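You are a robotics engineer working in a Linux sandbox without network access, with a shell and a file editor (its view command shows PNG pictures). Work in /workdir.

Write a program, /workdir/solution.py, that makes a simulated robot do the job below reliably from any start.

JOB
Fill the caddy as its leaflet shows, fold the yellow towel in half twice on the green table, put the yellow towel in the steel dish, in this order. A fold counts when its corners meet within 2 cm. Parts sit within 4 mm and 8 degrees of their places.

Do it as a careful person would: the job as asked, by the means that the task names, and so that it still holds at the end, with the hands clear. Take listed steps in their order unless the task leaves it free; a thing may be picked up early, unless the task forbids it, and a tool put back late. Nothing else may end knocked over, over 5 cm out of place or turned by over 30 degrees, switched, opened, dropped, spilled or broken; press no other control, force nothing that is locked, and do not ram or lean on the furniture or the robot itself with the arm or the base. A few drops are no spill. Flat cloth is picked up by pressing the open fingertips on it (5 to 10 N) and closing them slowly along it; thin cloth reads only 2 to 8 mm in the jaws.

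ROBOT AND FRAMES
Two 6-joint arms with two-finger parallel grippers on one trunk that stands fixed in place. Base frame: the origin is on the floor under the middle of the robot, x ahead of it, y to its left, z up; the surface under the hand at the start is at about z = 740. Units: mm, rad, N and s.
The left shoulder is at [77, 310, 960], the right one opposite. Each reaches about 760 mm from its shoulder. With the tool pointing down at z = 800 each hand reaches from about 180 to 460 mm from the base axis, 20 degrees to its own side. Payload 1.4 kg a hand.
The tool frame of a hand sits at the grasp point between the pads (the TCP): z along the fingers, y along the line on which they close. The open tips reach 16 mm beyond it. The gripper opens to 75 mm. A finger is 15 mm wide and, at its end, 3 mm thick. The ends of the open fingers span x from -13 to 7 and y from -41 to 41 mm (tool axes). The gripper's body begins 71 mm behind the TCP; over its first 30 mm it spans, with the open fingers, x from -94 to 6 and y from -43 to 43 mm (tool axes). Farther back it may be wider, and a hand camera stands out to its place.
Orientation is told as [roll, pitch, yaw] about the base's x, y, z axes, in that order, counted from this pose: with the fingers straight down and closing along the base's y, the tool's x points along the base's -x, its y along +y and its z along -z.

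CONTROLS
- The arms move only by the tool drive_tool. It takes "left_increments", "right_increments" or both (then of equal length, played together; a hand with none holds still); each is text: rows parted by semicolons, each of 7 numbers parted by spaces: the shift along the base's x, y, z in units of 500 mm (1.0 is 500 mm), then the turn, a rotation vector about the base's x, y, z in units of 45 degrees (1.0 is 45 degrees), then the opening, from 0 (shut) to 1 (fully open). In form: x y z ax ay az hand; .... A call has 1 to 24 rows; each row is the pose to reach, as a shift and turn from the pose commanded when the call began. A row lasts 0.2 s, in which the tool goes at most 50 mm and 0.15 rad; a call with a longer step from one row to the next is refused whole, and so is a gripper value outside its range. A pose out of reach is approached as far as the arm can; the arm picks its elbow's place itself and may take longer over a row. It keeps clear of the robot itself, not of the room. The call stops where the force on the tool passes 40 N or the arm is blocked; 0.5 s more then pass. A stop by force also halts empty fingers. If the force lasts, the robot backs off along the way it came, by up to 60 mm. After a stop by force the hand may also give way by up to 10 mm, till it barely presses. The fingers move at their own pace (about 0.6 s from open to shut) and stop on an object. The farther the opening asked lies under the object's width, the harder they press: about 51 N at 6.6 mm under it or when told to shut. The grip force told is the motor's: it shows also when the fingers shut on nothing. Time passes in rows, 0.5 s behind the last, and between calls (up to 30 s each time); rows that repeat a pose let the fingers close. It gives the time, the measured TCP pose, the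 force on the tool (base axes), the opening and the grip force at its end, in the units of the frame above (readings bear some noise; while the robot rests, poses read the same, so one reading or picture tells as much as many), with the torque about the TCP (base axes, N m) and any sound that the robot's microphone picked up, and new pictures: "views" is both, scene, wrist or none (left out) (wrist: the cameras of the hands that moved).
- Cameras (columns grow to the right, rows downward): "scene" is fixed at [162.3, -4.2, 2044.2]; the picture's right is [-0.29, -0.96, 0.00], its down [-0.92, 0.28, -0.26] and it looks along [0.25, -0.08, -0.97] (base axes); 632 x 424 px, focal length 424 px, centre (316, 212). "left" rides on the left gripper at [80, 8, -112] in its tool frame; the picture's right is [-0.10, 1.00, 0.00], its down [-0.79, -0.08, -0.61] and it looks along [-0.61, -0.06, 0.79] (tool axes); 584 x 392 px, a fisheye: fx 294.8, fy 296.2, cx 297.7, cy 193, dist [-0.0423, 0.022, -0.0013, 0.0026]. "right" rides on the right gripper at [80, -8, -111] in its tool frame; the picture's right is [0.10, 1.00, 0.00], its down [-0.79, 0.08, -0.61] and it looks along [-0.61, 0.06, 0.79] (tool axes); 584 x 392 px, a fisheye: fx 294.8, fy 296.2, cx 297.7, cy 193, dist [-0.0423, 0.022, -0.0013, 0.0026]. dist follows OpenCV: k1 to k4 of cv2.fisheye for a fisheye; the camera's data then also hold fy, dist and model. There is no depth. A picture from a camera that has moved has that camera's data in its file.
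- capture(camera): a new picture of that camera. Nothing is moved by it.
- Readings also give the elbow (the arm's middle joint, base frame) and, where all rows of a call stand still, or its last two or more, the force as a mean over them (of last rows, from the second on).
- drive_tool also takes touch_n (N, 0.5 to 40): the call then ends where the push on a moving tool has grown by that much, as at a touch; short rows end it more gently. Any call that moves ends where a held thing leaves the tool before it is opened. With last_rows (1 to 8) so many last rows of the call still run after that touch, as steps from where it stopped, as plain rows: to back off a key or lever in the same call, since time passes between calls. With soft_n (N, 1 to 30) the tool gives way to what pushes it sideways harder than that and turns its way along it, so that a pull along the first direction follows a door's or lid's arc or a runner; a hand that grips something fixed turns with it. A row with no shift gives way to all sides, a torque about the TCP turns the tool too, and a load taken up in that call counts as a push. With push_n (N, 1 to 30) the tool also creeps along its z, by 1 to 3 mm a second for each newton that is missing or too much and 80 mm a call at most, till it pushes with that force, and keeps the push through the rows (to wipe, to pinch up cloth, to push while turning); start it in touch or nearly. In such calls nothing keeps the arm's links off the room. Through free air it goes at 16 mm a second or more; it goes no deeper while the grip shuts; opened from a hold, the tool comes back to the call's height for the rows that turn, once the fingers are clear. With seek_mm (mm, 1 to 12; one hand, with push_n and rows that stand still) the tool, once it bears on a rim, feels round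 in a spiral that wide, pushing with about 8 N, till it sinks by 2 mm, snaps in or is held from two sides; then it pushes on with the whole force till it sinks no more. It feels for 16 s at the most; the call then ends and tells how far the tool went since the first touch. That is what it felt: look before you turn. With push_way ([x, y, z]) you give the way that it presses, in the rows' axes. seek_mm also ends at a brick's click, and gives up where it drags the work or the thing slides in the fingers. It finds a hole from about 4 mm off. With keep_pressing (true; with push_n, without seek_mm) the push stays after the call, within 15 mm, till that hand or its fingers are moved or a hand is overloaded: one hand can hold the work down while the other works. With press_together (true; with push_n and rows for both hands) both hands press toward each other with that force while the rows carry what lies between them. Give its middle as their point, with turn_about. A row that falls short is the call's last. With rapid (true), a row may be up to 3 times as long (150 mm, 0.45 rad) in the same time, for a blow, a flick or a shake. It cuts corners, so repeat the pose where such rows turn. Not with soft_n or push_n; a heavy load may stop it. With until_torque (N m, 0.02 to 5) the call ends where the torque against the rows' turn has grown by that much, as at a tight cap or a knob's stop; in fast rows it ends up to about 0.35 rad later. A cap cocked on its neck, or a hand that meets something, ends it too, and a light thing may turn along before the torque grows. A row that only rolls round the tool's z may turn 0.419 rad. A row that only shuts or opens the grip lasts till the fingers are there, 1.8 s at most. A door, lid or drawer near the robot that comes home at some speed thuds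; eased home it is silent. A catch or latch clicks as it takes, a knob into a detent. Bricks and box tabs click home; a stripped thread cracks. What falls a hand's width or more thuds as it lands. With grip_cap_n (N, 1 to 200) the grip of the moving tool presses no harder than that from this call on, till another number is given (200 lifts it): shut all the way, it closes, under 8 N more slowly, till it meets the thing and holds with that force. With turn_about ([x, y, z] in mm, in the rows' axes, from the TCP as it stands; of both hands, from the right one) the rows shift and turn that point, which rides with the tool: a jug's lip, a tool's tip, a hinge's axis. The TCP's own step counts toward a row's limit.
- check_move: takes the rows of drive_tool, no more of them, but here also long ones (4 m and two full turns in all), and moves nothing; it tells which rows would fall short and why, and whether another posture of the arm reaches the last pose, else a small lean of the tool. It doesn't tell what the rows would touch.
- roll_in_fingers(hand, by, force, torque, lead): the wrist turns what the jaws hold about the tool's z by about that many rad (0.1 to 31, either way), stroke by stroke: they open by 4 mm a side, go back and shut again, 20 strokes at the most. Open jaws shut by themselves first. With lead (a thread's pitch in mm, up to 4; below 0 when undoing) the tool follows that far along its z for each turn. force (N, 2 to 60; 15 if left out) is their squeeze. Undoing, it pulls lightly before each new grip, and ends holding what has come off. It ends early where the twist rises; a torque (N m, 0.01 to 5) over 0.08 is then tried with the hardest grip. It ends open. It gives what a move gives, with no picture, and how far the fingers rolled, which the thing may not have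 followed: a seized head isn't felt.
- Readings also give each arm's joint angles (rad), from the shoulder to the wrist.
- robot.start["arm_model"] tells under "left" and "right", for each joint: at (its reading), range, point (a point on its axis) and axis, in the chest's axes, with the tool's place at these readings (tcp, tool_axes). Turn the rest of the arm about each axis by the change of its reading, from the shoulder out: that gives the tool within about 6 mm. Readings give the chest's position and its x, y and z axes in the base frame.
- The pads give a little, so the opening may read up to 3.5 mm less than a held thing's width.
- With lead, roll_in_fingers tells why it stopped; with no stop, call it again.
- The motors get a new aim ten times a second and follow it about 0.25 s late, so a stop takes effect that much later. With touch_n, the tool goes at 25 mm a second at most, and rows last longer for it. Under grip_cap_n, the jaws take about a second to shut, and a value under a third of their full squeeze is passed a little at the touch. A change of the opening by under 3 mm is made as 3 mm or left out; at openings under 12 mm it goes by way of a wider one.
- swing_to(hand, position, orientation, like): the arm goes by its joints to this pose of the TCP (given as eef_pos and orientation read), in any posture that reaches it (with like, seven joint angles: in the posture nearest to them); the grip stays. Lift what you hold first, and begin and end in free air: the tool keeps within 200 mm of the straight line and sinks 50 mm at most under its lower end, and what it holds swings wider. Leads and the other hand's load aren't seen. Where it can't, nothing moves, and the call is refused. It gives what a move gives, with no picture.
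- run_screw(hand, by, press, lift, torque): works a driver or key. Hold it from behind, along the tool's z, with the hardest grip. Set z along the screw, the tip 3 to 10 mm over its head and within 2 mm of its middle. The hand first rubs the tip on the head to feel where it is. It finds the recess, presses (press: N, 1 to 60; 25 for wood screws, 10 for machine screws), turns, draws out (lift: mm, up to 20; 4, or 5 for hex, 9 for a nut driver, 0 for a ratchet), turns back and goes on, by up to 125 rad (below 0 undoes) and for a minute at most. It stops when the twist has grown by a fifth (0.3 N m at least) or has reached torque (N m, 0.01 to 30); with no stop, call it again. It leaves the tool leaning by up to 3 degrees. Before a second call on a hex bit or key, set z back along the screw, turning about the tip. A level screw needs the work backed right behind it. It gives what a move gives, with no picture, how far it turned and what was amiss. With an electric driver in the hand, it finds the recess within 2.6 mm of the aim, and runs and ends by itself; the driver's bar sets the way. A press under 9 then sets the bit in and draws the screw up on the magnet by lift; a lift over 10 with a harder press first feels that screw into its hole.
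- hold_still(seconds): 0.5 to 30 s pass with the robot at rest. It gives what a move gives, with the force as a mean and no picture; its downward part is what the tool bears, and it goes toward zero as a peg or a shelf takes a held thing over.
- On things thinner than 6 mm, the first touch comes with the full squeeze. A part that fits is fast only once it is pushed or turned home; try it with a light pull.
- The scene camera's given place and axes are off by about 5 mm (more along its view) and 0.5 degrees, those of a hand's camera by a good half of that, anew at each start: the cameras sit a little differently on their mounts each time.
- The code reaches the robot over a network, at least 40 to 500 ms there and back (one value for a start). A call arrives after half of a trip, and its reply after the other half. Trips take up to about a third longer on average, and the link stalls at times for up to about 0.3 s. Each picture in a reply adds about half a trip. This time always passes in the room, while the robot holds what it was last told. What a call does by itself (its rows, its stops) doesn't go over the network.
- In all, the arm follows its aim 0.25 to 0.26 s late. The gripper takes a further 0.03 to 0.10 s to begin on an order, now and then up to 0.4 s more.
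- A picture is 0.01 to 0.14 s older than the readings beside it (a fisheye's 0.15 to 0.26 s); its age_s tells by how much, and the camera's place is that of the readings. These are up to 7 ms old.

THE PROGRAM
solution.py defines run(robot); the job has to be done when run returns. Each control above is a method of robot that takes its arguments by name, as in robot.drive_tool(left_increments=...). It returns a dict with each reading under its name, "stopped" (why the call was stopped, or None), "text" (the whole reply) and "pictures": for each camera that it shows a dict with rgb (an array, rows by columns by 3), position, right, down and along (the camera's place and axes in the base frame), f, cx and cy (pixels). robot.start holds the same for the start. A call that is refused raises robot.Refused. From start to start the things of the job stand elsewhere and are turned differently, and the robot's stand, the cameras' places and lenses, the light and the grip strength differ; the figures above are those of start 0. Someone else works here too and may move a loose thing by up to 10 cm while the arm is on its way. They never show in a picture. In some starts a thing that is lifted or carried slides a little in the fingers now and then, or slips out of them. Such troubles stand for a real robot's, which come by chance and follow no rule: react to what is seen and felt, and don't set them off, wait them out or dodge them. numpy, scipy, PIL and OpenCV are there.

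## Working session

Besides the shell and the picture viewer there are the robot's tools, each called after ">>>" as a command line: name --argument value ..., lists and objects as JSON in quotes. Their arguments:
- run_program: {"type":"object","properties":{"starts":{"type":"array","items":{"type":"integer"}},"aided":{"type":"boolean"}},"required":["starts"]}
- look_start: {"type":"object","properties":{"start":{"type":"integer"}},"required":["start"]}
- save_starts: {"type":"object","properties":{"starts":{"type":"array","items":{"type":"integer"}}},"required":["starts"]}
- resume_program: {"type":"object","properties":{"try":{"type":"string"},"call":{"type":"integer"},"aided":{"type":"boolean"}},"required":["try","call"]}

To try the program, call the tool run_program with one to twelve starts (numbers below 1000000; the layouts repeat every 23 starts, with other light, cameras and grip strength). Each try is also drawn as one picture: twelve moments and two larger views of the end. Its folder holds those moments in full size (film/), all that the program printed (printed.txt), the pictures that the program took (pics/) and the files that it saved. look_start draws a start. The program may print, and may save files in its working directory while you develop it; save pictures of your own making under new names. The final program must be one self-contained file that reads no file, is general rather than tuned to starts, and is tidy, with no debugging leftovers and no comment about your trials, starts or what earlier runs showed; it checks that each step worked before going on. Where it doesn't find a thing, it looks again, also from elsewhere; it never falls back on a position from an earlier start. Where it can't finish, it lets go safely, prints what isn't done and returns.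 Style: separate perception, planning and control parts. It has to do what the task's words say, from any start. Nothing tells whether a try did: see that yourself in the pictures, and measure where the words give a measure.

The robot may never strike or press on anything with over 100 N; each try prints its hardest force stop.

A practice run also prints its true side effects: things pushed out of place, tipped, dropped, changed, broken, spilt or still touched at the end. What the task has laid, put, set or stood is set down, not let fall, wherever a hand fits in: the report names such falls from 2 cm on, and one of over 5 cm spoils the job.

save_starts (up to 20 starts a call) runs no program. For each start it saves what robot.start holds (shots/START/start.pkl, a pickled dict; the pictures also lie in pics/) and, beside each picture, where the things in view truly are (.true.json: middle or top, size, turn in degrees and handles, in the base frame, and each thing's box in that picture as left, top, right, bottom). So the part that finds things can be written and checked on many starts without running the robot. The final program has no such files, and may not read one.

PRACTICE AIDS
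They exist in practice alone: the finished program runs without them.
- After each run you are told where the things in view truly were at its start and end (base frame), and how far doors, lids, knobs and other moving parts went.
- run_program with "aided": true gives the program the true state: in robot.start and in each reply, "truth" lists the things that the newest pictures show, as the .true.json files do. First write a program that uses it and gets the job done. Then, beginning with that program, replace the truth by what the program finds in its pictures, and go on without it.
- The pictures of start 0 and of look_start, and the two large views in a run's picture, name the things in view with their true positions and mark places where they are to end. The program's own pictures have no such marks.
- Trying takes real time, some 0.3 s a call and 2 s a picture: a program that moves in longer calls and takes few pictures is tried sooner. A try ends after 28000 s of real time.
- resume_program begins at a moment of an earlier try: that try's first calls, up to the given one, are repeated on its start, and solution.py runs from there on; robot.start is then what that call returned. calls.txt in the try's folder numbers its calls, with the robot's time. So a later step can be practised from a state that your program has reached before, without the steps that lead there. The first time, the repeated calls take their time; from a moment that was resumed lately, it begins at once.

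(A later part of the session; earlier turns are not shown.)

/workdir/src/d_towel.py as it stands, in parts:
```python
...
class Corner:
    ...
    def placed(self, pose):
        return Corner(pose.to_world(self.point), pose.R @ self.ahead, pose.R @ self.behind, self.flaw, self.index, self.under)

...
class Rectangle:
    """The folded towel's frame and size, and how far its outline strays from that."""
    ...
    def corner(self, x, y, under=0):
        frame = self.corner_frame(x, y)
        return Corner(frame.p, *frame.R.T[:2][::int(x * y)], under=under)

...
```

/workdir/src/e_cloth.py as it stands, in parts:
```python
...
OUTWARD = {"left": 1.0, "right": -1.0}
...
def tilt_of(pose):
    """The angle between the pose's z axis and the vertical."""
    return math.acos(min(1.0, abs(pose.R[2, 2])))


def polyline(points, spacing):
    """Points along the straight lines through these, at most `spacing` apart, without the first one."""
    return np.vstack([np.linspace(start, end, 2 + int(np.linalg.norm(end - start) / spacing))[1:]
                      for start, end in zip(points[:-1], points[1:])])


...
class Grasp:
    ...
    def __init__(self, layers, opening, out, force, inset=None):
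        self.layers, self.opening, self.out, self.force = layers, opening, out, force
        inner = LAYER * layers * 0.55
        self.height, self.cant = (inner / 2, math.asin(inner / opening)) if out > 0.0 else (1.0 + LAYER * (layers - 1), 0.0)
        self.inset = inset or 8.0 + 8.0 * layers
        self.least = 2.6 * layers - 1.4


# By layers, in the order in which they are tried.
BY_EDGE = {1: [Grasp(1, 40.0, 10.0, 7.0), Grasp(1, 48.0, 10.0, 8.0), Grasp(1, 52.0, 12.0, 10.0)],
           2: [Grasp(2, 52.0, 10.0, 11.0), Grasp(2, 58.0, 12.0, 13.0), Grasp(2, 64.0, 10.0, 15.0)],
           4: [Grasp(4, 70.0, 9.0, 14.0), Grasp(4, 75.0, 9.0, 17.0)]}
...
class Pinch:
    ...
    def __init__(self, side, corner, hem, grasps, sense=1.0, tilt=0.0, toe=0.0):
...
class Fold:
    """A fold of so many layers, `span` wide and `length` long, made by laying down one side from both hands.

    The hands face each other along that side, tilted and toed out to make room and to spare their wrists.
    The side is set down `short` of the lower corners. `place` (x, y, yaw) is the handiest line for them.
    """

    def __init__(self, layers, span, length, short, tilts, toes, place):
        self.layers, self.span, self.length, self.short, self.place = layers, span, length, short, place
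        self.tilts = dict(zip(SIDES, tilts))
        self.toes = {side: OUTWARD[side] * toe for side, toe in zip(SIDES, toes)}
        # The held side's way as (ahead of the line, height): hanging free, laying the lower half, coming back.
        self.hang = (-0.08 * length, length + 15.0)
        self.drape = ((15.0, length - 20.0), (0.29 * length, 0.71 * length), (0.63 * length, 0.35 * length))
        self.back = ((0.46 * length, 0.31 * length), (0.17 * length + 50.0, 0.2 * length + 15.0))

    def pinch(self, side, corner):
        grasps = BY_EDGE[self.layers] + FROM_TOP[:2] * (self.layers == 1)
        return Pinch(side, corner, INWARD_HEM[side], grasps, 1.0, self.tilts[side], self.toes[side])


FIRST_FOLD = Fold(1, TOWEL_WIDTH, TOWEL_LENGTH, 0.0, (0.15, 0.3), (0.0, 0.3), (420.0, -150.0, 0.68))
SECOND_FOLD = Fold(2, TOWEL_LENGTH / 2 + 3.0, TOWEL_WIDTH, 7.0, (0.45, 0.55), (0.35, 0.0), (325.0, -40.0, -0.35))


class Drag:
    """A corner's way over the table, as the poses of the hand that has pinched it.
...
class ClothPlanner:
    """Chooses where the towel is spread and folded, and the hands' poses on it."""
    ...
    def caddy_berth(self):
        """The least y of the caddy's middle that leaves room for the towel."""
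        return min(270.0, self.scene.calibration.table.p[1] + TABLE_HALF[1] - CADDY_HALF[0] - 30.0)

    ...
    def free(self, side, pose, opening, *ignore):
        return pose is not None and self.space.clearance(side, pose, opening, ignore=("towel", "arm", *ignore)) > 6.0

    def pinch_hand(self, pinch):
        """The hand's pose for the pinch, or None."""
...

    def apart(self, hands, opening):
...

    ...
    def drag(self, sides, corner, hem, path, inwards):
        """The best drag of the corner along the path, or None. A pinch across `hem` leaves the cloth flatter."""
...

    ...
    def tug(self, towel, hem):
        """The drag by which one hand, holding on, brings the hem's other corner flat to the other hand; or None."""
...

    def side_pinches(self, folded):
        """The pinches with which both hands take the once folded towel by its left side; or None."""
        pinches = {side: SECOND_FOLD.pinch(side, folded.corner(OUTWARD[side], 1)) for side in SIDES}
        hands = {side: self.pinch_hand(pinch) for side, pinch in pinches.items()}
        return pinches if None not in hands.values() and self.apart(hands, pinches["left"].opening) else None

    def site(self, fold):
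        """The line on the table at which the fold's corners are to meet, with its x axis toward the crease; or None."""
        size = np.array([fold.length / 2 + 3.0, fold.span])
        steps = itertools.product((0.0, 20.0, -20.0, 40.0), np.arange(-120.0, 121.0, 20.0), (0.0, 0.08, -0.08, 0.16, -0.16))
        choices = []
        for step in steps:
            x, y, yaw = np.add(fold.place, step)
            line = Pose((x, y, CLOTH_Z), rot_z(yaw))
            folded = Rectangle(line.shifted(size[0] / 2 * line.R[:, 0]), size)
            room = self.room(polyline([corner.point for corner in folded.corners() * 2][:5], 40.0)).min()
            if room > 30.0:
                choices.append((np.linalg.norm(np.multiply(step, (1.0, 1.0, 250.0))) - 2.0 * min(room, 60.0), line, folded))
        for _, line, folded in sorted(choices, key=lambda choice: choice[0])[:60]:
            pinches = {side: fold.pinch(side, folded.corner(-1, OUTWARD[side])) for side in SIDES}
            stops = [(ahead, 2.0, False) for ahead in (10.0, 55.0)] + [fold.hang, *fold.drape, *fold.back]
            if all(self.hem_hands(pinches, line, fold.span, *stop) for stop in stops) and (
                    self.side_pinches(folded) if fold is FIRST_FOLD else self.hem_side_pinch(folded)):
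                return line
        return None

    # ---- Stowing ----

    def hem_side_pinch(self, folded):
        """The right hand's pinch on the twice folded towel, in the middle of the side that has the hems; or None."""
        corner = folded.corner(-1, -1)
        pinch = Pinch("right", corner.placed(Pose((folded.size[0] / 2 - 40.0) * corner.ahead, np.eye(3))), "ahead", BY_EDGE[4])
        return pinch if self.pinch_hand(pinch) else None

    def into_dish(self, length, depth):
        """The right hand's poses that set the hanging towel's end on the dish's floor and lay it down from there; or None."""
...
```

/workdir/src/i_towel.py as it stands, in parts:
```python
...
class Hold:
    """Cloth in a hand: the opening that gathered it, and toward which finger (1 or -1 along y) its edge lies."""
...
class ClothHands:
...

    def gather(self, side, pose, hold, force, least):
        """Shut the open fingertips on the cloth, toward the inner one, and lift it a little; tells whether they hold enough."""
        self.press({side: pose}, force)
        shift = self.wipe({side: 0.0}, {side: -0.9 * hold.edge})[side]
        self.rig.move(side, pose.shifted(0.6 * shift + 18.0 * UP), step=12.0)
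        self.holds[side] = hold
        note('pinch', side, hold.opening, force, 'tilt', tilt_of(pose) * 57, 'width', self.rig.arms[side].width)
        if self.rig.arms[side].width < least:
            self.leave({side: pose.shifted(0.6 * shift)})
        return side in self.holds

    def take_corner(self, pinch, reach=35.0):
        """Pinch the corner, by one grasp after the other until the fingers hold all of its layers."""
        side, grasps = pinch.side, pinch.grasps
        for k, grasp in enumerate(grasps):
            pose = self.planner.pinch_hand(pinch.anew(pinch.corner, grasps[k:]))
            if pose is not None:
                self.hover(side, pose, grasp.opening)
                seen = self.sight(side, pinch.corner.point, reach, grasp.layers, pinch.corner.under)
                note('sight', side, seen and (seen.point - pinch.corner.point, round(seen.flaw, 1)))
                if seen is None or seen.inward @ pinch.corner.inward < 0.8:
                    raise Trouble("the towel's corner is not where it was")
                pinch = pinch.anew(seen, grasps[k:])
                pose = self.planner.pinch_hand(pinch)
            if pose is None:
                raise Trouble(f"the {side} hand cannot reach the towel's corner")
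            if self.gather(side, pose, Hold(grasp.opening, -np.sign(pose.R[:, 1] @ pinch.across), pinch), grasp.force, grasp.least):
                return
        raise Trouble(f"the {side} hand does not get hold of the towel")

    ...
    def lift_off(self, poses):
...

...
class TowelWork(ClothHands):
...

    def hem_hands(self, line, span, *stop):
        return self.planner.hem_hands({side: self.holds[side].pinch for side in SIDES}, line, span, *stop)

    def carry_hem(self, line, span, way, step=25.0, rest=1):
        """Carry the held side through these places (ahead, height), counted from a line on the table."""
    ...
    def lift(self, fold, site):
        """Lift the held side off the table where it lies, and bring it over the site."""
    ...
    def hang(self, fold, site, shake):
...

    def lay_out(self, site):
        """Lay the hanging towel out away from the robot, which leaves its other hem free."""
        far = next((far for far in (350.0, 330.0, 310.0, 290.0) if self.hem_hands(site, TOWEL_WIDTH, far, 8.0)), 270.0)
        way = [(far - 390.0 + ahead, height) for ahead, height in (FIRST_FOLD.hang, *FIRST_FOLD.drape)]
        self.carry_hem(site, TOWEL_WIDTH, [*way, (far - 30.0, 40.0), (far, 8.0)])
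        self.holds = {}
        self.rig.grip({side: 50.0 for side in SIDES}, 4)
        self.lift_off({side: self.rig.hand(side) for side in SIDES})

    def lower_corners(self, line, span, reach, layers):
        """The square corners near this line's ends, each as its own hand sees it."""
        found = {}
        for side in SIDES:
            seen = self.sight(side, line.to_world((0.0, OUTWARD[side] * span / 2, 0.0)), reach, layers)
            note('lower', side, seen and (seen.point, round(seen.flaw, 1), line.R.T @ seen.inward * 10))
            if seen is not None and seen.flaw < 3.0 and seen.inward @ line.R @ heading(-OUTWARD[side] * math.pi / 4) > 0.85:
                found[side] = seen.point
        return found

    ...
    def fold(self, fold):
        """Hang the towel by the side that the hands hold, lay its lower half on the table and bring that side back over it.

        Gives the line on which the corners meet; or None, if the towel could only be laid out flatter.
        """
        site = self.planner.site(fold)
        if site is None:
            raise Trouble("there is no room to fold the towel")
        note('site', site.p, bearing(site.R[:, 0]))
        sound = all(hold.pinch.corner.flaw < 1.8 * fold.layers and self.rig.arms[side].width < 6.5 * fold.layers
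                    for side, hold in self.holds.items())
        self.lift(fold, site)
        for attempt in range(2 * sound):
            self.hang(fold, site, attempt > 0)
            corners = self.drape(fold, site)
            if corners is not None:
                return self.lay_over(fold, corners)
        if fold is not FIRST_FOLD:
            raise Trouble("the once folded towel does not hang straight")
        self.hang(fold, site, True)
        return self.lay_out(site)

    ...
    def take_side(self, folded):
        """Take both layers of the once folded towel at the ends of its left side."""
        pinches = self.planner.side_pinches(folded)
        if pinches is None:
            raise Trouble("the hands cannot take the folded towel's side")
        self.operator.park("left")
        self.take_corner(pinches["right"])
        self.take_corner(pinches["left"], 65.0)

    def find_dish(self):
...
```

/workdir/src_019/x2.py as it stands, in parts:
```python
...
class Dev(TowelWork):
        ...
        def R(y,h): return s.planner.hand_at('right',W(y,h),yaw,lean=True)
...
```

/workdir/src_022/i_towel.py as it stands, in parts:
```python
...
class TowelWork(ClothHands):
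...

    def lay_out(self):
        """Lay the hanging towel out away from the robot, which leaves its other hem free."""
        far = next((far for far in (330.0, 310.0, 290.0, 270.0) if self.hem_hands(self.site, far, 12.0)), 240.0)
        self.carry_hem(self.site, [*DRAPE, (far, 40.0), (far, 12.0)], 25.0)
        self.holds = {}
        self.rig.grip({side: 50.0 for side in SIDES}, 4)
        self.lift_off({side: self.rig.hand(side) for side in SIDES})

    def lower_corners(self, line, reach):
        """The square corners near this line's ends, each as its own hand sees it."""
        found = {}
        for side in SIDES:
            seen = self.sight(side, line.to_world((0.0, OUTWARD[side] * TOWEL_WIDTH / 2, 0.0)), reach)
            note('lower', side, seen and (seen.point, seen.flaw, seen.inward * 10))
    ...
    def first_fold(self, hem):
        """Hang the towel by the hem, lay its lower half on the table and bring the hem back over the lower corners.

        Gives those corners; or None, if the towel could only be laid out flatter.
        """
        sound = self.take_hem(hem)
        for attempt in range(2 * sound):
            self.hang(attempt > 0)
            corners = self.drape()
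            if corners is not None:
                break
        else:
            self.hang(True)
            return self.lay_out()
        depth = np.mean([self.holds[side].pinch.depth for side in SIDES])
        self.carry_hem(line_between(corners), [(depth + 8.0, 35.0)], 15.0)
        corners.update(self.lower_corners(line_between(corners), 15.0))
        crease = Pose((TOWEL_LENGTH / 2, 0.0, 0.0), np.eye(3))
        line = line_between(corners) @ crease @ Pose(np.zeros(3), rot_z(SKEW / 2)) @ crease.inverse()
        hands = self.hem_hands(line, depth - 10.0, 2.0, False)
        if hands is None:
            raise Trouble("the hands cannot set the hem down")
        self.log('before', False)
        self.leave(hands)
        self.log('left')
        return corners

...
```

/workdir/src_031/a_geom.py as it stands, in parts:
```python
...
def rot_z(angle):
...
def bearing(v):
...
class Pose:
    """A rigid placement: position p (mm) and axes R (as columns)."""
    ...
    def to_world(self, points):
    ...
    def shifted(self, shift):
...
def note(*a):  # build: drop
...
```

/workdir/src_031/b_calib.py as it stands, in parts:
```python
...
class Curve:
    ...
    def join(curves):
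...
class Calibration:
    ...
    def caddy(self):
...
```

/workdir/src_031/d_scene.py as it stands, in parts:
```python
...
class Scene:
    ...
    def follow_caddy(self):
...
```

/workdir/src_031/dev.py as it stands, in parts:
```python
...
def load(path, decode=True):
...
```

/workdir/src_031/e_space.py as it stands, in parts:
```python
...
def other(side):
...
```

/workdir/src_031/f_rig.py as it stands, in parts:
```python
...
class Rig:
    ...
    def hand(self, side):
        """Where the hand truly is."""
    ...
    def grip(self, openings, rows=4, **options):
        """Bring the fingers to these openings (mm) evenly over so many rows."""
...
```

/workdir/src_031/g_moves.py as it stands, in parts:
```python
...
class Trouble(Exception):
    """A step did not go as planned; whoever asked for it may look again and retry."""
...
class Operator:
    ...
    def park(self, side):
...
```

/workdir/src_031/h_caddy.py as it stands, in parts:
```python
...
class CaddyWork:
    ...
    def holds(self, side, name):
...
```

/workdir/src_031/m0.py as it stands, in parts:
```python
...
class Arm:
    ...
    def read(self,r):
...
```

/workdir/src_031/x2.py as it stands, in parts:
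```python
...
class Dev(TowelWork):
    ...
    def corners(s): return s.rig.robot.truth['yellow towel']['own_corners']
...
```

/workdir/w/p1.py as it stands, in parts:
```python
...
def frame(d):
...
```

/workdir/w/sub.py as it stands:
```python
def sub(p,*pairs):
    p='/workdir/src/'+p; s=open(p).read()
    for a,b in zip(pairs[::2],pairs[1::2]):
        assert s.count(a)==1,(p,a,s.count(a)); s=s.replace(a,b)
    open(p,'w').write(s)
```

```bash
cd /workdir; PYTHONPATH=w python - <<'E'
from sub import sub
s=open('/workdir/src/e_cloth.py').read()
a=s.index('    def site(self, fold):'); b=s.index('    # ---- Stowing ----')
s=s[:a]+'''    def site(self, pinches, span, length, place, stops, suits=bool):
        """The line near `place` (x, y, yaw) from which the held cloth is to lie ahead over this length; or None.

        The hands have to reach the stops there, and the cloth as it will lie has to suit what follows.
        """
        steps = itertools.product((0.0, 20.0, -20.0, -40.0), np.arange(-120.0, 121.0, 20.0), (0.0, 0.08, -0.08, -0.16, -0.24))
        choices = []
        for step in steps:
            x, y, yaw = np.add(place, step)
            line = Pose((x, y, CLOTH_Z), rot_z(yaw))
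            cloth = Rectangle(line.shifted(length / 2 * line.R[:, 0]), np.array([length, span]))
            room = self.room(polyline([corner.point for corner in cloth.corners() * 2][:5], 40.0)).min()
            if room > 15.0:
                choices.append((np.linalg.norm(np.multiply(step, (1.5, 1.0, 250.0))) - 2.0 * min(room, 50.0), line, cloth))
        for _, line, cloth in sorted(choices, key=lambda choice: choice[0]):
            if all(self.hem_hands(pinches, line, span, *stop) for stop in stops) and suits(cloth):
                return line
        return None

    def fold_site(self, fold, pinches):
        """The line on the table at which the fold's corners are to meet, with its x axis toward the crease; or None."""
        stops = [fold.hang, *fold.drape, *fold.back, (0.0, 2.0, False), (55.0, 2.0, False)]
        return self.site(pinches, fold.span, fold.length / 2 + 3.0, fold.place, stops,
                         self.side_pinches if fold.layers == 1 else self.hem_side_pinch)

    def flat_site(self, pinches):
        """The line from which the towel can be laid out flat; or None."""
        return self.site(pinches, TOWEL_WIDTH, TOWEL_LENGTH, (340.0, -120.0, 0.4), LAYING)

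'''+s[b:]
open('/workdir/src/e_cloth.py','w').write(s)
sub('e_cloth.py',"(325.0, -40.0, -0.35))\n","(325.0, -40.0, -0.35))\nLAYING = (FIRST_FOLD.hang, *FIRST_FOLD.drape, (TOWEL_LENGTH - 25.0, 40.0), (TOWEL_LENGTH + 5.0, 8.0))\n",
"        self.least = 2.6 * layers - 1.4\n","        self.least = 2.6 * layers - 1.4\n        self.most = 2.6 * layers + 2.4\n")
s=open('/workdir/src/i_towel.py').read()
a=s.index('    def lay_out(self, site):'); b=s.index('    def lower_corners')
s=s[:a]+'''    def lay_out(self):
        """Lay the hanging towel out away from the robot, which leaves its other hem free."""
        site = self.planner.flat_site(self.pinches())
        if site is None:
            raise Trouble("there is no room to lay the towel out")
        self.hang(FIRST_FOLD, site, True)
        self.carry_hem(site, TOWEL_WIDTH, LAYING[1:])
        self.holds = {}
        self.rig.grip({side: 50.0 for side in SIDES}, 4)
        self.lift_off({side: self.rig.hand(side) for side in SIDES})
        self.scene.things["towel"].middle = site.to_world((TOWEL_LENGTH / 2, 0.0, 0.0))

'''+s[b:]
open('/workdir/src/i_towel.py','w').write(s)
sub('i_towel.py',"""    def hem_hands(self, line, span, *stop):
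        return self.planner.hem_hands({side: self.holds[side].pinch for side in SIDES}, line, span, *stop)
""","""    def pinches(self):
        return {side: self.holds[side].pinch for side in SIDES}

    def hem_hands(self, line, span, *stop):
        return self.planner.hem_hands(self.pinches(), line, span, *stop)
""","site = self.planner.site(fold)","site = self.planner.fold_site(fold, self.pinches())",
"""        sound = all(hold.pinch.corner.flaw < 1.8 * fold.layers and self.rig.arms[side].width < 6.5 * fold.layers
                    for side, hold in self.holds.items())
        self.lift(fold, site)
""","""        self.lift(fold, site)
        sound = all(hold.pinch.corner.flaw < 1.8 * fold.layers and self.rig.arms[side].width < 6.5 * fold.layers
                    for side, hold in self.holds.items())
        note('widths', [self.rig.arms[side].width for side in SIDES])
""","""        self.hang(fold, site, True)
        return self.lay_out(site)""","        return self.lay_out()",
"def gather(self, side, pose, hold, force, least):","def gather(self, side, pose, hold, force, least, most=FULL_OPENING):",
"if self.rig.arms[side].width < least:","if not least <= self.rig.arms[side].width <= most:",
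"""            if self.gather(side, pose, Hold(grasp.opening, -np.sign(pose.R[:, 1] @ pinch.across), pinch), grasp.force, grasp.least):
""","""            hold = Hold(grasp.opening, -np.sign(pose.R[:, 1] @ pinch.across), pinch)
            if self.gather(side, pose, hold, grasp.force, grasp.least, grasp.most if pinch.corner.under else FULL_OPENING):
""")
E
cat > w/fake.py <<'E'
"""offline smoke test of sites"""
import sys,os,glob,time; sys.path.insert(0,'/workdir/w'); sys.path.insert(0,'/workdir/src'); os.chdir('/tmp/rp')
from x2 import *
np.set_printoptions(precision=0,suppress=True,linewidth=200); seen=set()
R0=Rectangle(Pose((0,0,0),np.eye(3)),np.array([200.,278.]))
for r in sorted(glob.glob('/workdir/runs/0[12][289]*/state_caddy.pkl'),reverse=True):
    n=int(r.split('start')[1].split('/')[0])
    if n%23 in seen: continue
    seen.add(n%23); op=pickle.load(open(r,'rb'))[0]; C=ClothPlanner(op.space); y=C.caddy_berth(); cal=op.calibration
    if y>cal.caddy.p[1]: cal.state[cal.CADDY][1]=y; op.scene.follow_caddy()
    pin=lambda f:{s:f.pinch(s,R0.corner(-1,OUTWARD[s])) for s in SIDES}
    t=time.time(); S=[C.fold_site(f,pin(f)) for f in (FIRST_FOLD,SECOND_FOLD)]+[C.flat_site(pin(FIRST_FOLD))]; w=C.into_dish(198,43)
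    print(n,n%23,'caddy',cal.caddy.p[:2],'dish',op.scene.things['dish'].pose.p[:2],*[s and (*s.p[:2].astype(int).tolist(),round(bearing(s.R[:,0]),2)) for s in S],w and round(tilt_of(w[-1]),2),'%.0fs'%(time.time()-t))
E
cd /tmp/rp; timeout 500 python /workdir/w/fake.py
```

```text
57 11 caddy [330. 325.] dish [ 429. -437.] (420, -150, 0.68) (325, -40, -0.35) (340, -120, 0.4) 0.0 0s
56 10 caddy [287. 270.] dish [ 392. -486.] (420, -150, 0.68) (325, -40, -0.35) (300, -200, 0.4) 0.0 0s
55 9 caddy [245. 270.] dish [ 288. -541.] (380, -210, 0.52) (325, -40, -0.35) None 0.0 0s
54 8 caddy [274. 270.] dish [ 340. -492.] (420, -150, 0.68) (325, -40, -0.35) None 0.0 1s
53 7 caddy [309. 258.] dish [ 386. -585.] (420, -150, 0.68) (325, -40, -0.35) (300, -180, 0.4) 0.0 0s
52 6 caddy [276. 270.] dish [ 348. -490.] (420, -150, 0.68) (325, -40, -0.35) (300, -200, 0.16) 0.0 0s
51 5 caddy [374. 257.] dish [ 381. -587.] (400, -150, 0.68) (345, -40, -0.43) None 0.0 1s
50 4 caddy [277. 270.] dish [ 391. -529.] (420, -170, 0.68) (325, -40, -0.35) None 0.0 0s
49 3 caddy [273. 209.] dish [ 298. -639.] (380, -210, 0.52) (325, -40, -0.35) None 0.0 0s
48 2 caddy [289. 376.] dish [ 387. -394.] (420, -130, 0.68) (325, -40, -0.35) (320, -120, 0.4) 0.0 0s
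47 1 caddy [308. 257.] dish [ 382. -588.] (400, -170, 0.6) (325, -40, -0.35) None 0.0 0s
46 0 caddy [340. 270.] dish [ 450. -531.] (420, -150, 0.68) (325, -40, -0.35) (300, -160, 0.16) 0.0 0s
45 22 caddy [292. 270.] dish [ 387. -536.] (420, -150, 0.68) (325, -40, -0.35) (300, -140, 0.32) 0.0 0s
44 21 caddy [286. 270.] dish [ 385. -536.] (420, -150, 0.68) (325, -40, -0.35) (320, -240, 0.16) 0.0 0s
43 20 caddy [273. 270.] dish [ 389. -528.] (400, -150, 0.6) (325, -40, -0.35) (300, -220, 0.4) 0.0 0s
41 18 caddy [354. 282.] dish [ 401. -431.] (420, -150, 0.68) (325, -40, -0.35) (320, -160, 0.48) 0.0 0s
40 17 caddy [379. 211.] dish [ 392. -638.] (400, -150, 0.6) (325, -60, -0.59) None 0.0 1s
39 16 caddy [345. 297.] dish [ 432. -443.] (420, -150, 0.68) (325, -40, -0.35) (320, -160, 0.4) 0.0 0s
36 13 caddy [291. 270.] dish [ 350. -531.] (420, -150, 0.68) (325, -40, -0.35) None 0.0 0s
35 12 caddy [308. 223.] dish [ 418. -626.] (420, -150, 0.68) (325, -60, -0.35) (300, -220, 0.32) 0.0 0s
```

>>> resume_program --try "022_start54" --call 333 --aided true

```text
start 54: the program ran to its end; ended at 729 s after 109 calls; force stops 0; side effects: face towel is still touched; picture: runs/038_start54/film.png
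truly, at the start (base frame, mm): wooden caddy middle [250.0, 231.0, 752.0], turned -95.0 degrees; lather bowl middle [384.0, 204.0, 761.0], turned -94.0 degrees; lather brush middle [252.0, 383.0, 785.0], turned -72.0 degrees; wax stick middle [560.0, 437.0, 768.0], turned -12.0 degrees; aftershave flask middle [431.0, 91.0, 785.0], turned -108.0 degrees; talc shaker middle [447.0, 218.0, 777.0], turned -97.0 degrees; beard oil middle [537.0, 152.0, 772.0], turned -37.0 degrees; soap cake middle [513.0, 29.0, 753.0], turned 155.0 degrees; bowl lid middle [487.0, 307.0, 753.0], turned 87.0 degrees; yellow towel middle [402.0, -67.0, 758.0], its own corners [[403.0, 20.0, 743.0], [307.0, -121.0, 749.0], [417.0, -231.0, 743.0], [489.0, -41.0, 743.0]], 35% lying open; green table top [510.0, -100.0, 740.0], turned -90.0 degrees; steel dish top [345.0, -485.0, 744.0], turned -90.0 degrees; caddy leaflet middle [725.0, 228.0, 873.0], turned -95.0 degrees; steel dish middle [345.0, -485.0, 755.0], turned -90.0 degrees
truly, at the end (base frame, mm): wooden caddy middle [280.0, 257.0, 752.0], turned -90.0 degrees; lather bowl middle [267.0, 324.0, 768.0], turned -72.0 degrees; lather brush middle [301.0, 261.0, 792.0], turned -166.0 degrees; wax stick middle [251.0, 262.0, 775.0], turned -70.0 degrees; aftershave flask middle [299.0, 214.0, 792.0], turned -115.0 degrees; talc shaker middle [265.0, 170.0, 784.0], turned -118.0 degrees; beard oil middle [247.0, 217.0, 779.0], turned -90.0 degrees; bowl lid middle [268.0, 323.0, 796.0], turned 91.0 degrees; yellow towel middle [408.0, -70.0, 770.0], its own corners [[341.0, -128.0, 798.0], [341.0, -129.0, 809.0], [341.0, -136.0, 744.0], [332.0, -147.0, 743.0]], 22% lying open; green table top [510.0, -100.0, 740.0], turned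 -90.0 degrees; steel dish top [345.0, -485.0, 744.0], turned -90.0 degrees; steel dish middle [345.0, -485.0, 755.0], turned -90.0 degrees; caddy leaflet middle [725.0, 228.0, 873.0], turned -95.0 degrees
f1 384 pairs [313,-16,743][0,-5,6] [469,-245,743][6,6,9]
TROUBLE the once folded towel does not hang straight 442 four 3201[332,-147,743] [5,13,1] [2,21,55] [2,20,66] max 21
```

```bash
cd /workdir; cat runs/038_start54/dbg.txt | cut -c1-220; python w/pics.py 038_start54 384 442 6 0.5 lr
```

```text
336 sight right (array([11.5,  8.9,  0.2]), 0.0)
340 pinch right 36.0 3.0 tilt 17.86 width 2.2
343 sight left (array([  4.8, -13. ,  -0.2]), 0.0)
348 pinch left 36.0 3.0 tilt 10.01 width 2.6
348 site [ 420. -150.  743.] 0.68
351 widths [2.6, 2.2]
355 hang pairs [298,-34,770][0,-43,367] [463,-251,749][-2,-29,389]  tips [ 465. -256. 1136.] [ 323.  -77. 1144.]
359 apex pairs [312,-20,743][249,-41,136] [471,-245,743][262,-33,131]  tips [680. -87. 876.] [533.  93. 881.]
363 lower left (array([305.6, -24.7, 742.8]), 0.5, array([ 6.6, -7.5, -0. ]))
364 lower right (array([ 460.2, -249.7,  743.4]), 0.5, array([7.7, 6.3, 0. ]))
364 near pairs [312,-20,743][91,-40,58] [471,-245,743][107,-34,61]  tips [ 559. -186.  804.] [409.  -6. 802.]
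367 lower left (array([305.5, -23.9, 743. ]), 0.5, array([ 7.1, -7.1, -0. ]))
368 lower right (array([ 460.6, -249.6,  743.1]), 0.6, array([7.2, 6.9, 0. ]))
368 before pairs [312,-20,743][49,-11,34] [471,-245,743][40,-3,36]  tips [ 490. -202.  779.] [357. -12. 778.]
377 left pairs [313,-16,743][0,-5,6] [469,-245,743][6,6,9]  tips
384 rect pairs [313,-16,743][0,-5,6] [469,-245,743][6,6,9] [463.9 -78.8 743. ] 0.6 [200.3 282.6] 3
384 saved f1r
387 sight right (array([-1.3, -4.3,  6.2]), 2.8)
392 pinch right 52.0 11.0 tilt 32.09 width 7.4
396 sight left (array([-9.4, -4.8,  6.2]), 0.7)
401 pinch left 52.0 11.0 tilt 26.59 width 6.7
404 both pairs [334,-35,760][0,1,12] [461,-238,743][6,5,9]  tips [337. -36. 764.] [446.  49. 759.]
404 site [325. -40. 743.] -0.35
407 widths [6.7, 6.7]
411 hang four 3201[294,-136,794] [4,22,2] [-21,24,241] [-21,23,252] max 32  tips [ 281. -101. 1040.] [ 327.   31. 1037.]
415 apex pairs [465,-173,841][0,-1,12] [342,-142,743][-9,-13,0]  tips [ 465. -170.  846.] [507. -39. 846.]
419 lower left None
420 lower right (array([ 319.1, -158.2,  749. ]), 6.4, array([ 5.8,  8.2, -0. ]))
423 lower left None
424 lower right (array([ 309.1, -146.5,  749. ]), 4.3, array([ 5.8,  8.1, -0. ]))
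424 near four 3201[329,-151,743] [9,13,0] [3,27,56] [3,26,67] max 27  tips [ 340. -121.  803.] [385.   7. 798.]
429 hang four 3201[293,-139,797] [3,19,1] [-22,28,239] [-22,27,250] max 36  tips [ 282. -101. 1040.] [ 324.   31. 1036.]
433 apex pairs [464,-173,841][0,-1,11] [332,-147,743][5,13,1]  tips [ 464. -171.  845.] [511. -40. 844.]
437 lower left None
438 lower right (array([ 309.8, -145.1,  749. ]), 3.8, array([ 5.3,  8.5, -0. ]))
441 lower left None
442 lower right (array([ 307.5, -150.2,  749. ]), 3.9, array([ 5.1,  8.6, -0. ]))
442 near four 3201[332,-147,743] [5,13,1] [2,21,55] [2,20,66] max 21  tips [ 340. -123.  802.] [387.   6. 800.]
442 TROUBLE the once folded towel does not hang straight
21
```

View /workdir/w/a.png

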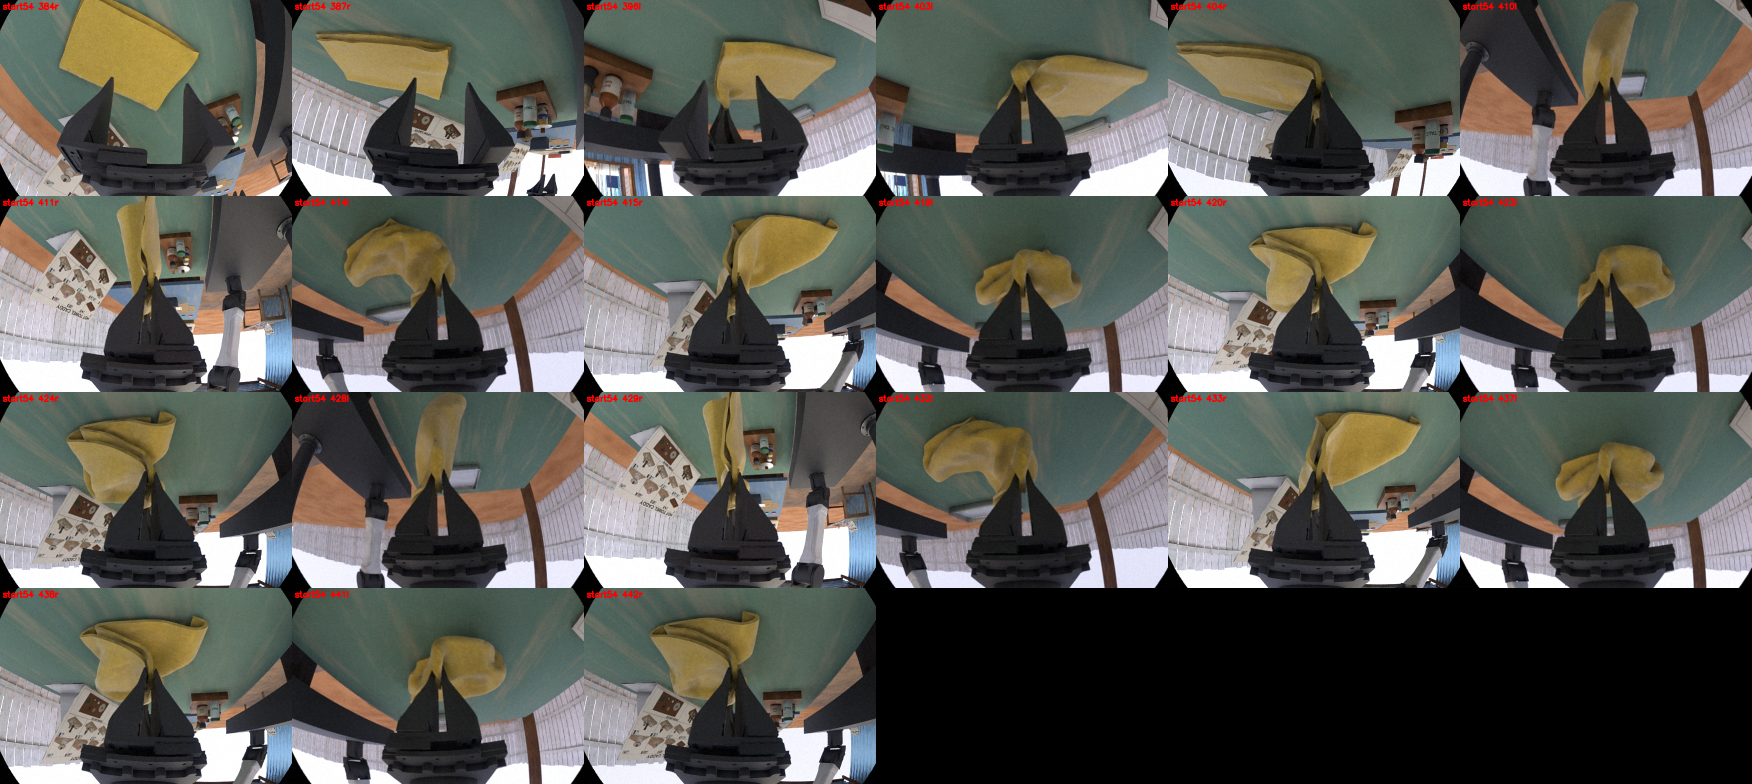

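```bash
cd /workdir; python w/pics.py 038_start54 410 420 3 1.0 lr; ls runs/038_start54/film
```

```text
6
00_571s.png
01_571s.png
02_601s.png
03_601s.png
04_633s.png
05_633s.png
06_670s.png
07_670s.png
08_705s.png
09_705s.png
10_729s.png
11_729s.png
```

View /workdir/w/a.png

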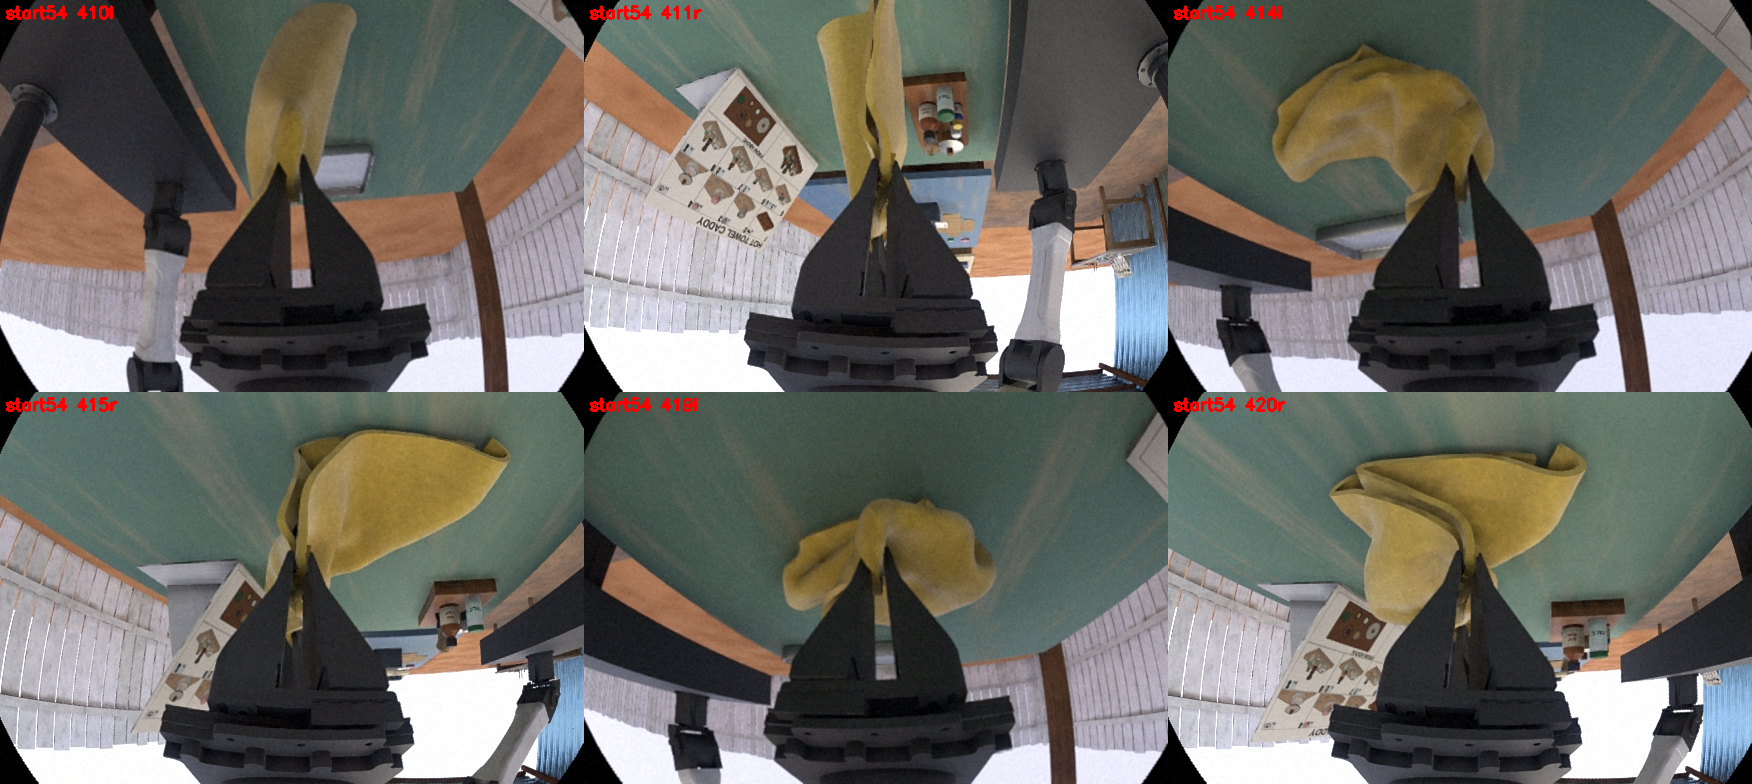

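View /workdir/runs/038_start54/film.png

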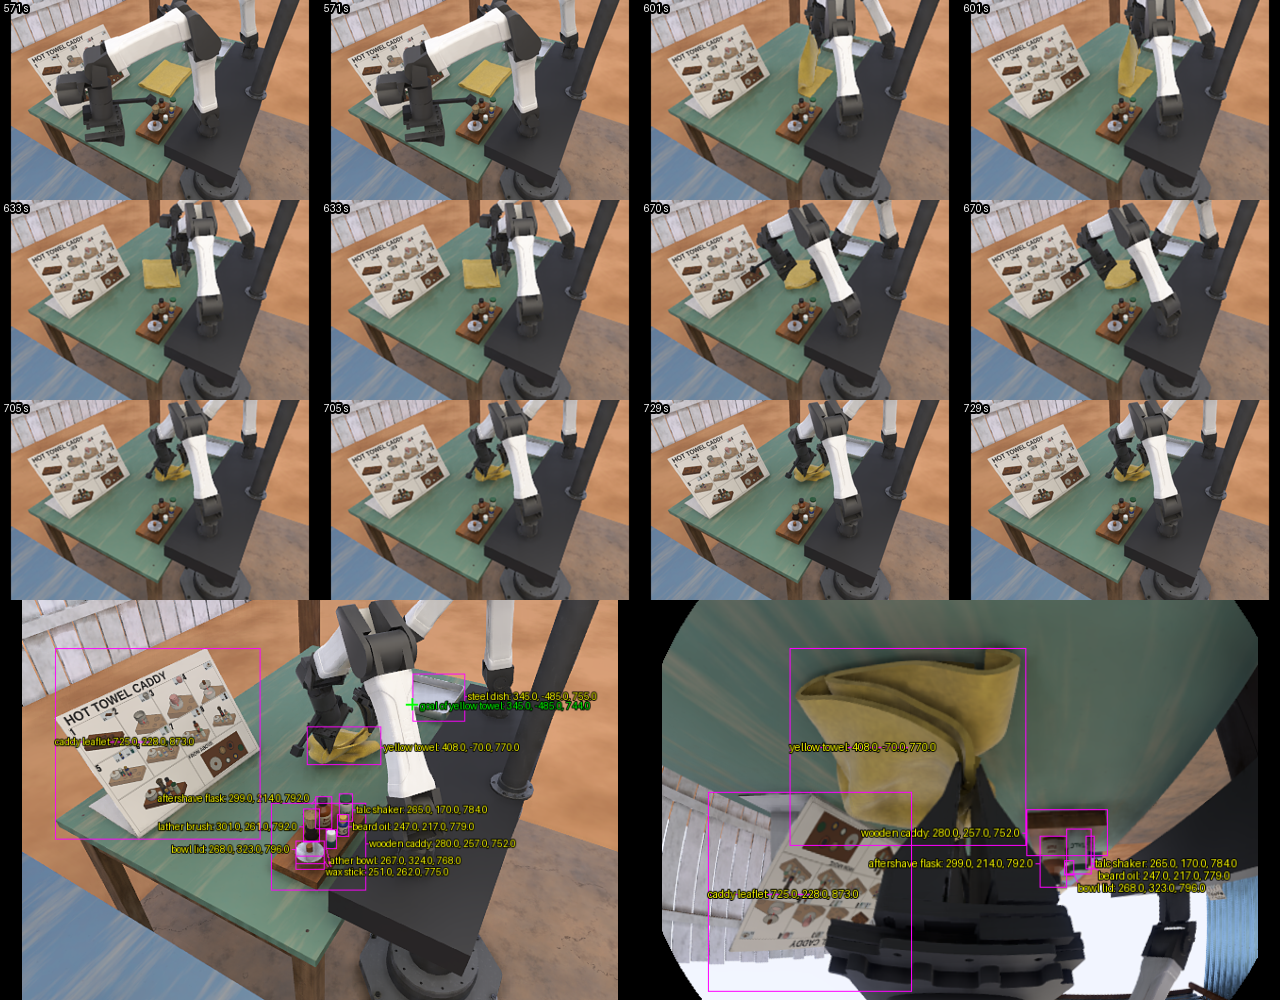

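```bash
cd /workdir; PYTHONPATH=w python - <<'E'
from sub import sub
sub('e_cloth.py','''    def __init__(self, layers, span, length, short, tilts, toes, place):
''','''    def __init__(self, layers, span, length, short, tilts, toes, place, hang, drape, back):
''','''        # The held side's way as (ahead of the line, height): hanging free, laying the lower half, coming back.
        self.hang = (-0.08 * length, length + 15.0)
        self.drape = ((15.0, length - 20.0), (0.29 * length, 0.71 * length), (0.63 * length, 0.35 * length))
        self.back = ((0.46 * length, 0.31 * length), (0.17 * length + 50.0, 0.2 * length + 15.0))
''','''        self.hang, self.drape, self.back = hang, drape, back
''','''(420.0, -150.0, 0.68))
''','''(420.0, -150.0, 0.68),
                  (-30.0, 400.0), ((15.0, 365.0), (112.0, 273.0), (243.0, 135.0)), ((177.0, 119.0), (115.0, 92.0)))
''','''(325.0, -40.0, -0.35))
''','''(335.0, -40.0, -0.35),
                   (-45.0, 285.0), ((25.0, 240.0), (95.0, 190.0), (165.0, 130.0), (225.0, 70.0), (255.0, 35.0)),
                   ((215.0, 85.0), (150.0, 100.0), (105.0, 80.0)))
''',"`place` (x, y, yaw) is the handiest line for them.\n","`place` (x, y, yaw) is the handiest line for them.\n    Its way is told as (ahead of that line, height): hanging free, laying the lower half, and coming back.\n")
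E
```

```text
(no output)
```

>>> resume_program --try "022_start54" --call 333 --aided true

```text
start 54: the program ran to its end; ended at 655 s after 54 calls; force stops 0; side effects: none; picture: runs/039_start54/film.png
truly, at the start (base frame, mm): wooden caddy middle [250.0, 231.0, 752.0], turned -95.0 degrees; lather bowl middle [384.0, 204.0, 761.0], turned -94.0 degrees; lather brush middle [252.0, 383.0, 785.0], turned -72.0 degrees; wax stick middle [560.0, 437.0, 768.0], turned -12.0 degrees; aftershave flask middle [431.0, 91.0, 785.0], turned -108.0 degrees; talc shaker middle [447.0, 218.0, 777.0], turned -97.0 degrees; beard oil middle [537.0, 152.0, 772.0], turned -37.0 degrees; soap cake middle [513.0, 29.0, 753.0], turned 155.0 degrees; bowl lid middle [487.0, 307.0, 753.0], turned 87.0 degrees; yellow towel middle [402.0, -67.0, 758.0], its own corners [[403.0, 20.0, 743.0], [307.0, -121.0, 749.0], [417.0, -231.0, 743.0], [489.0, -41.0, 743.0]], 35% lying open; green table top [510.0, -100.0, 740.0], turned -90.0 degrees; steel dish top [345.0, -485.0, 744.0], turned -90.0 degrees; caddy leaflet middle [725.0, 228.0, 873.0], turned -95.0 degrees; steel dish middle [345.0, -485.0, 755.0], turned -90.0 degrees
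truly, at the end (base frame, mm): wooden caddy middle [280.0, 257.0, 752.0], turned -90.0 degrees; lather bowl middle [267.0, 324.0, 768.0], turned -72.0 degrees; lather brush middle [301.0, 261.0, 792.0], turned -166.0 degrees; wax stick middle [251.0, 262.0, 775.0], turned -70.0 degrees; aftershave flask middle [299.0, 214.0, 792.0], turned -115.0 degrees; talc shaker middle [265.0, 170.0, 784.0], turned -118.0 degrees; beard oil middle [247.0, 217.0, 779.0], turned -90.0 degrees; bowl lid middle [268.0, 323.0, 796.0], turned 91.0 degrees; yellow towel middle [468.0, -70.0, 746.0], its own corners [[311.0, -12.0, 743.0], [316.0, -15.0, 749.0], [468.0, -230.0, 752.0], [467.0, -242.0, 743.0]], 52% lying open; green table top [510.0, -100.0, 740.0], turned -90.0 degrees; label feeder middle [391.0, 880.0, 777.0], turned -90.0 degrees
f1 384 pairs [311,-12,743][2,-5,6] [467,-242,743][8,9,9]
TROUBLE the right hand cannot reach the towel's corner 387 pairs [311,-12,743][2,-5,6] [467,-242,743][8,9,9]
```

```bash
cd /tmp/rp; cat > /workdir/w/q2.py <<'E'
import sys; sys.path.insert(0,'/workdir/src')
from x2 import *
op,n,truth,F=pickle.load(open('/workdir/runs/036_start54/state_f1r.pkl','rb')); P=ClothPlanner(op.space)
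combos=[((.45,.55),(.35,0)),((.45,.3),(.35,-.3)),((.3,.45),(.35,-.3)),((.55,.2),(.35,-.3)),((.3,.3),(.45,-.45)),((.2,.6),(.35,-.3)),((.6,.1),(.35,-.35)),((.45,.4),(.35,-.15))]
for yaw in (.45,.58,.7):
  print('yaw',yaw)
  for x in (320,340,360,380,400,420,440,460):
    row=[]
    for y in (-200,-160,-120):
        line=Pose((x,y,CLOTH_Z),rot_z(yaw)); f=Rectangle(line.shifted(99*line.R[:,0]),np.array([198.,282.])); s=''
        for t,o in combos:
            G=Fold(2,196.,278.,7.,t,o,None,0,0,0); pin={k:G.pinch(k,f.corner(OUTWARD[k],1)) for k in SIDES}; h={k:P.pinch_hand(p) for k,p in pin.items()}
            s+='L' if h['left'] is None else 'R' if h['right'] is None else 'a' if not P.apart(h,52.) else '.' if P.fold_site(SECOND_FOLD,pin) else 's'
        row.append(s)
    print(x,' | '.join(row))
E
time python /workdir/w/q2.py
```

```text
yaw 0.45
320 RRRaaRaR | RRRaaRaR | RRRaaRLR
340 RaaaaRaR | RaaaaRaR | RaaLaRLR
360 Raaaaaaa | Raaaaaaa | RaaLaaLa
380 .aaaaaaa | .aaaaaLa | aaaLaaLa
400 aaaLaaLa | .aaaaaLa | aaaLaaLa
420 LLLLLLLL | aaaLaaLa | aaaLaaLa
440 LLLLLLLL | LLaLaaLL | LLaLaaLL
460 LLLLLLLL | LLLLLLLL | LLaLaaLL
yaw 0.58
320 RRRRaRaR | RRRRaRaR | RRRRaRaR
340 RaaaaRaR | RaaaaRaR | RaaaaRaR
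360 Raaaaaaa | Raaaaaaa | Raaaaaaa
380 .aaaaaaa | .aaaaaaa | .aaaaaaa
400 .aaaaaaa | .aaaaaaa | .aaaaaaa
420 .aaaaaaa | .aaaaaaa | .aaaaaaa
440 aaaLaaLa | .aaaaaaa | .aaaaaLa
460 LLLLLLLL | aaaLaaLa | .aaaaaLa
yaw 0.7
320 RRRRaRaR | RRRRaRaR | RRRRaRRR
340 RaaaaRaR | RaRaaRaR | RaRaaRaR
360 Raaaaaaa | Raaaaaaa | Raaaaaaa
380 .aaaaaaa | Raaaaaaa | Raaaaaaa
400 .aaaaaaa | .aaaaaaa | .aaaaaaa
420 .aaaaaaa | .aaaaaaa | .aaaaaaa
440 .aaaaaaa | .aaaaaaa | .aaaaaaa
460 .aaaaaaa | .aaaaaaa | .aaaaaaa
real	0m5.513s
user	0m5.453s
sys	0m0.216s
```

```bash
cd /workdir; PYTHONPATH=w python - <<'E'
from sub import sub
sub('e_cloth.py','''    def side_pinches(self, folded):
        """The pinches with which both hands take the once folded towel by its left side; or None."""
        pinches = {side: SECOND_FOLD.pinch(side, folded.corner(OUTWARD[side], 1)) for side in SIDES}
        hands = {side: self.pinch_hand(pinch) for side, pinch in pinches.items()}
        return pinches if None not in hands.values() and self.apart(hands, pinches["left"].opening) else None
''','''    def side_tug(self, folded):
        """The drag by which one hand takes the once folded towel's left side and brings its other end to the other hand."""
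        def pinch(side, pull):
            return SECOND_FOLD.pinch(side, folded.corner(OUTWARD[side], 1).placed(Pose(pull * folded.frame.R[:, 0], np.eye(3))))

        def both(pull):
            hands = {side: self.pinch_hand(pinch(side, pull)) for side in SIDES}
            return None not in hands.values() and self.apart(hands, BY_EDGE[2][0].opening)

        pulls = [pull for pull in np.arange(-120.0, 121.0, 10.0) if both(pull)]
        pull = np.median(pulls or [np.nan])
        side = "left" if pull >= 0.0 else "right"
        if not pulls or self.pinch_hand(pinch(side, 0.0)) is None:
            return None
        return Drag(pinch(side, 0.0), [self.pinch_hand(pinch(side, min(pulls, key=lambda near: abs(near - pull))))],
                    partner=pinch(other(side), pull))
''',"self.side_pinches if fold.layers","self.side_tug if fold.layers")
sub('i_towel.py','''        pinches = self.planner.side_pinches(folded)
        if pinches is None:
            raise Trouble("the hands cannot take the folded towel's side")
        self.operator.park("left")
        self.take_corner(pinches["right"])
        self.take_corner(pinches["left"], 65.0)
''','''        tug = self.planner.side_tug(folded)
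        if tug is None:
            raise Trouble("the hands cannot take the folded towel's side")
        note('side tug', tug.pinch.side, tug.way[0].p - tug.point)
        self.drag(tug)
        self.take_corner(tug.partner, 65.0)
''')
E
cd /tmp/rp; timeout 500 python /workdir/w/fake.py | cut -c1-150 | head -8
```

```text
57 11 caddy [330. 325.] dish [ 429. -437.] (420, -150, 0.68) (335, -40, -0.35) (340, -120, 0.4) 0.0 0s
56 10 caddy [287. 270.] dish [ 392. -486.] (420, -150, 0.68) (335, -40, -0.35) (300, -200, 0.4) 0.0 0s
55 9 caddy [245. 270.] dish [ 288. -541.] (380, -210, 0.52) (315, -40, -0.35) None 0.0 1s
54 8 caddy [274. 270.] dish [ 340. -492.] (420, -150, 0.68) (335, -40, -0.35) None 0.0 1s
53 7 caddy [309. 258.] dish [ 386. -585.] (420, -150, 0.68) (335, -40, -0.35) (300, -180, 0.4) 0.0 0s
52 6 caddy [276. 270.] dish [ 348. -490.] (420, -150, 0.68) (335, -40, -0.35) (300, -200, 0.16) 0.0 1s
51 5 caddy [374. 257.] dish [ 381. -587.] (400, -150, 0.68) (335, -60, -0.43) None 0.0 1s
50 4 caddy [277. 270.] dish [ 391. -529.] (420, -170, 0.68) (335, -40, -0.35) None 0.0 0s
```

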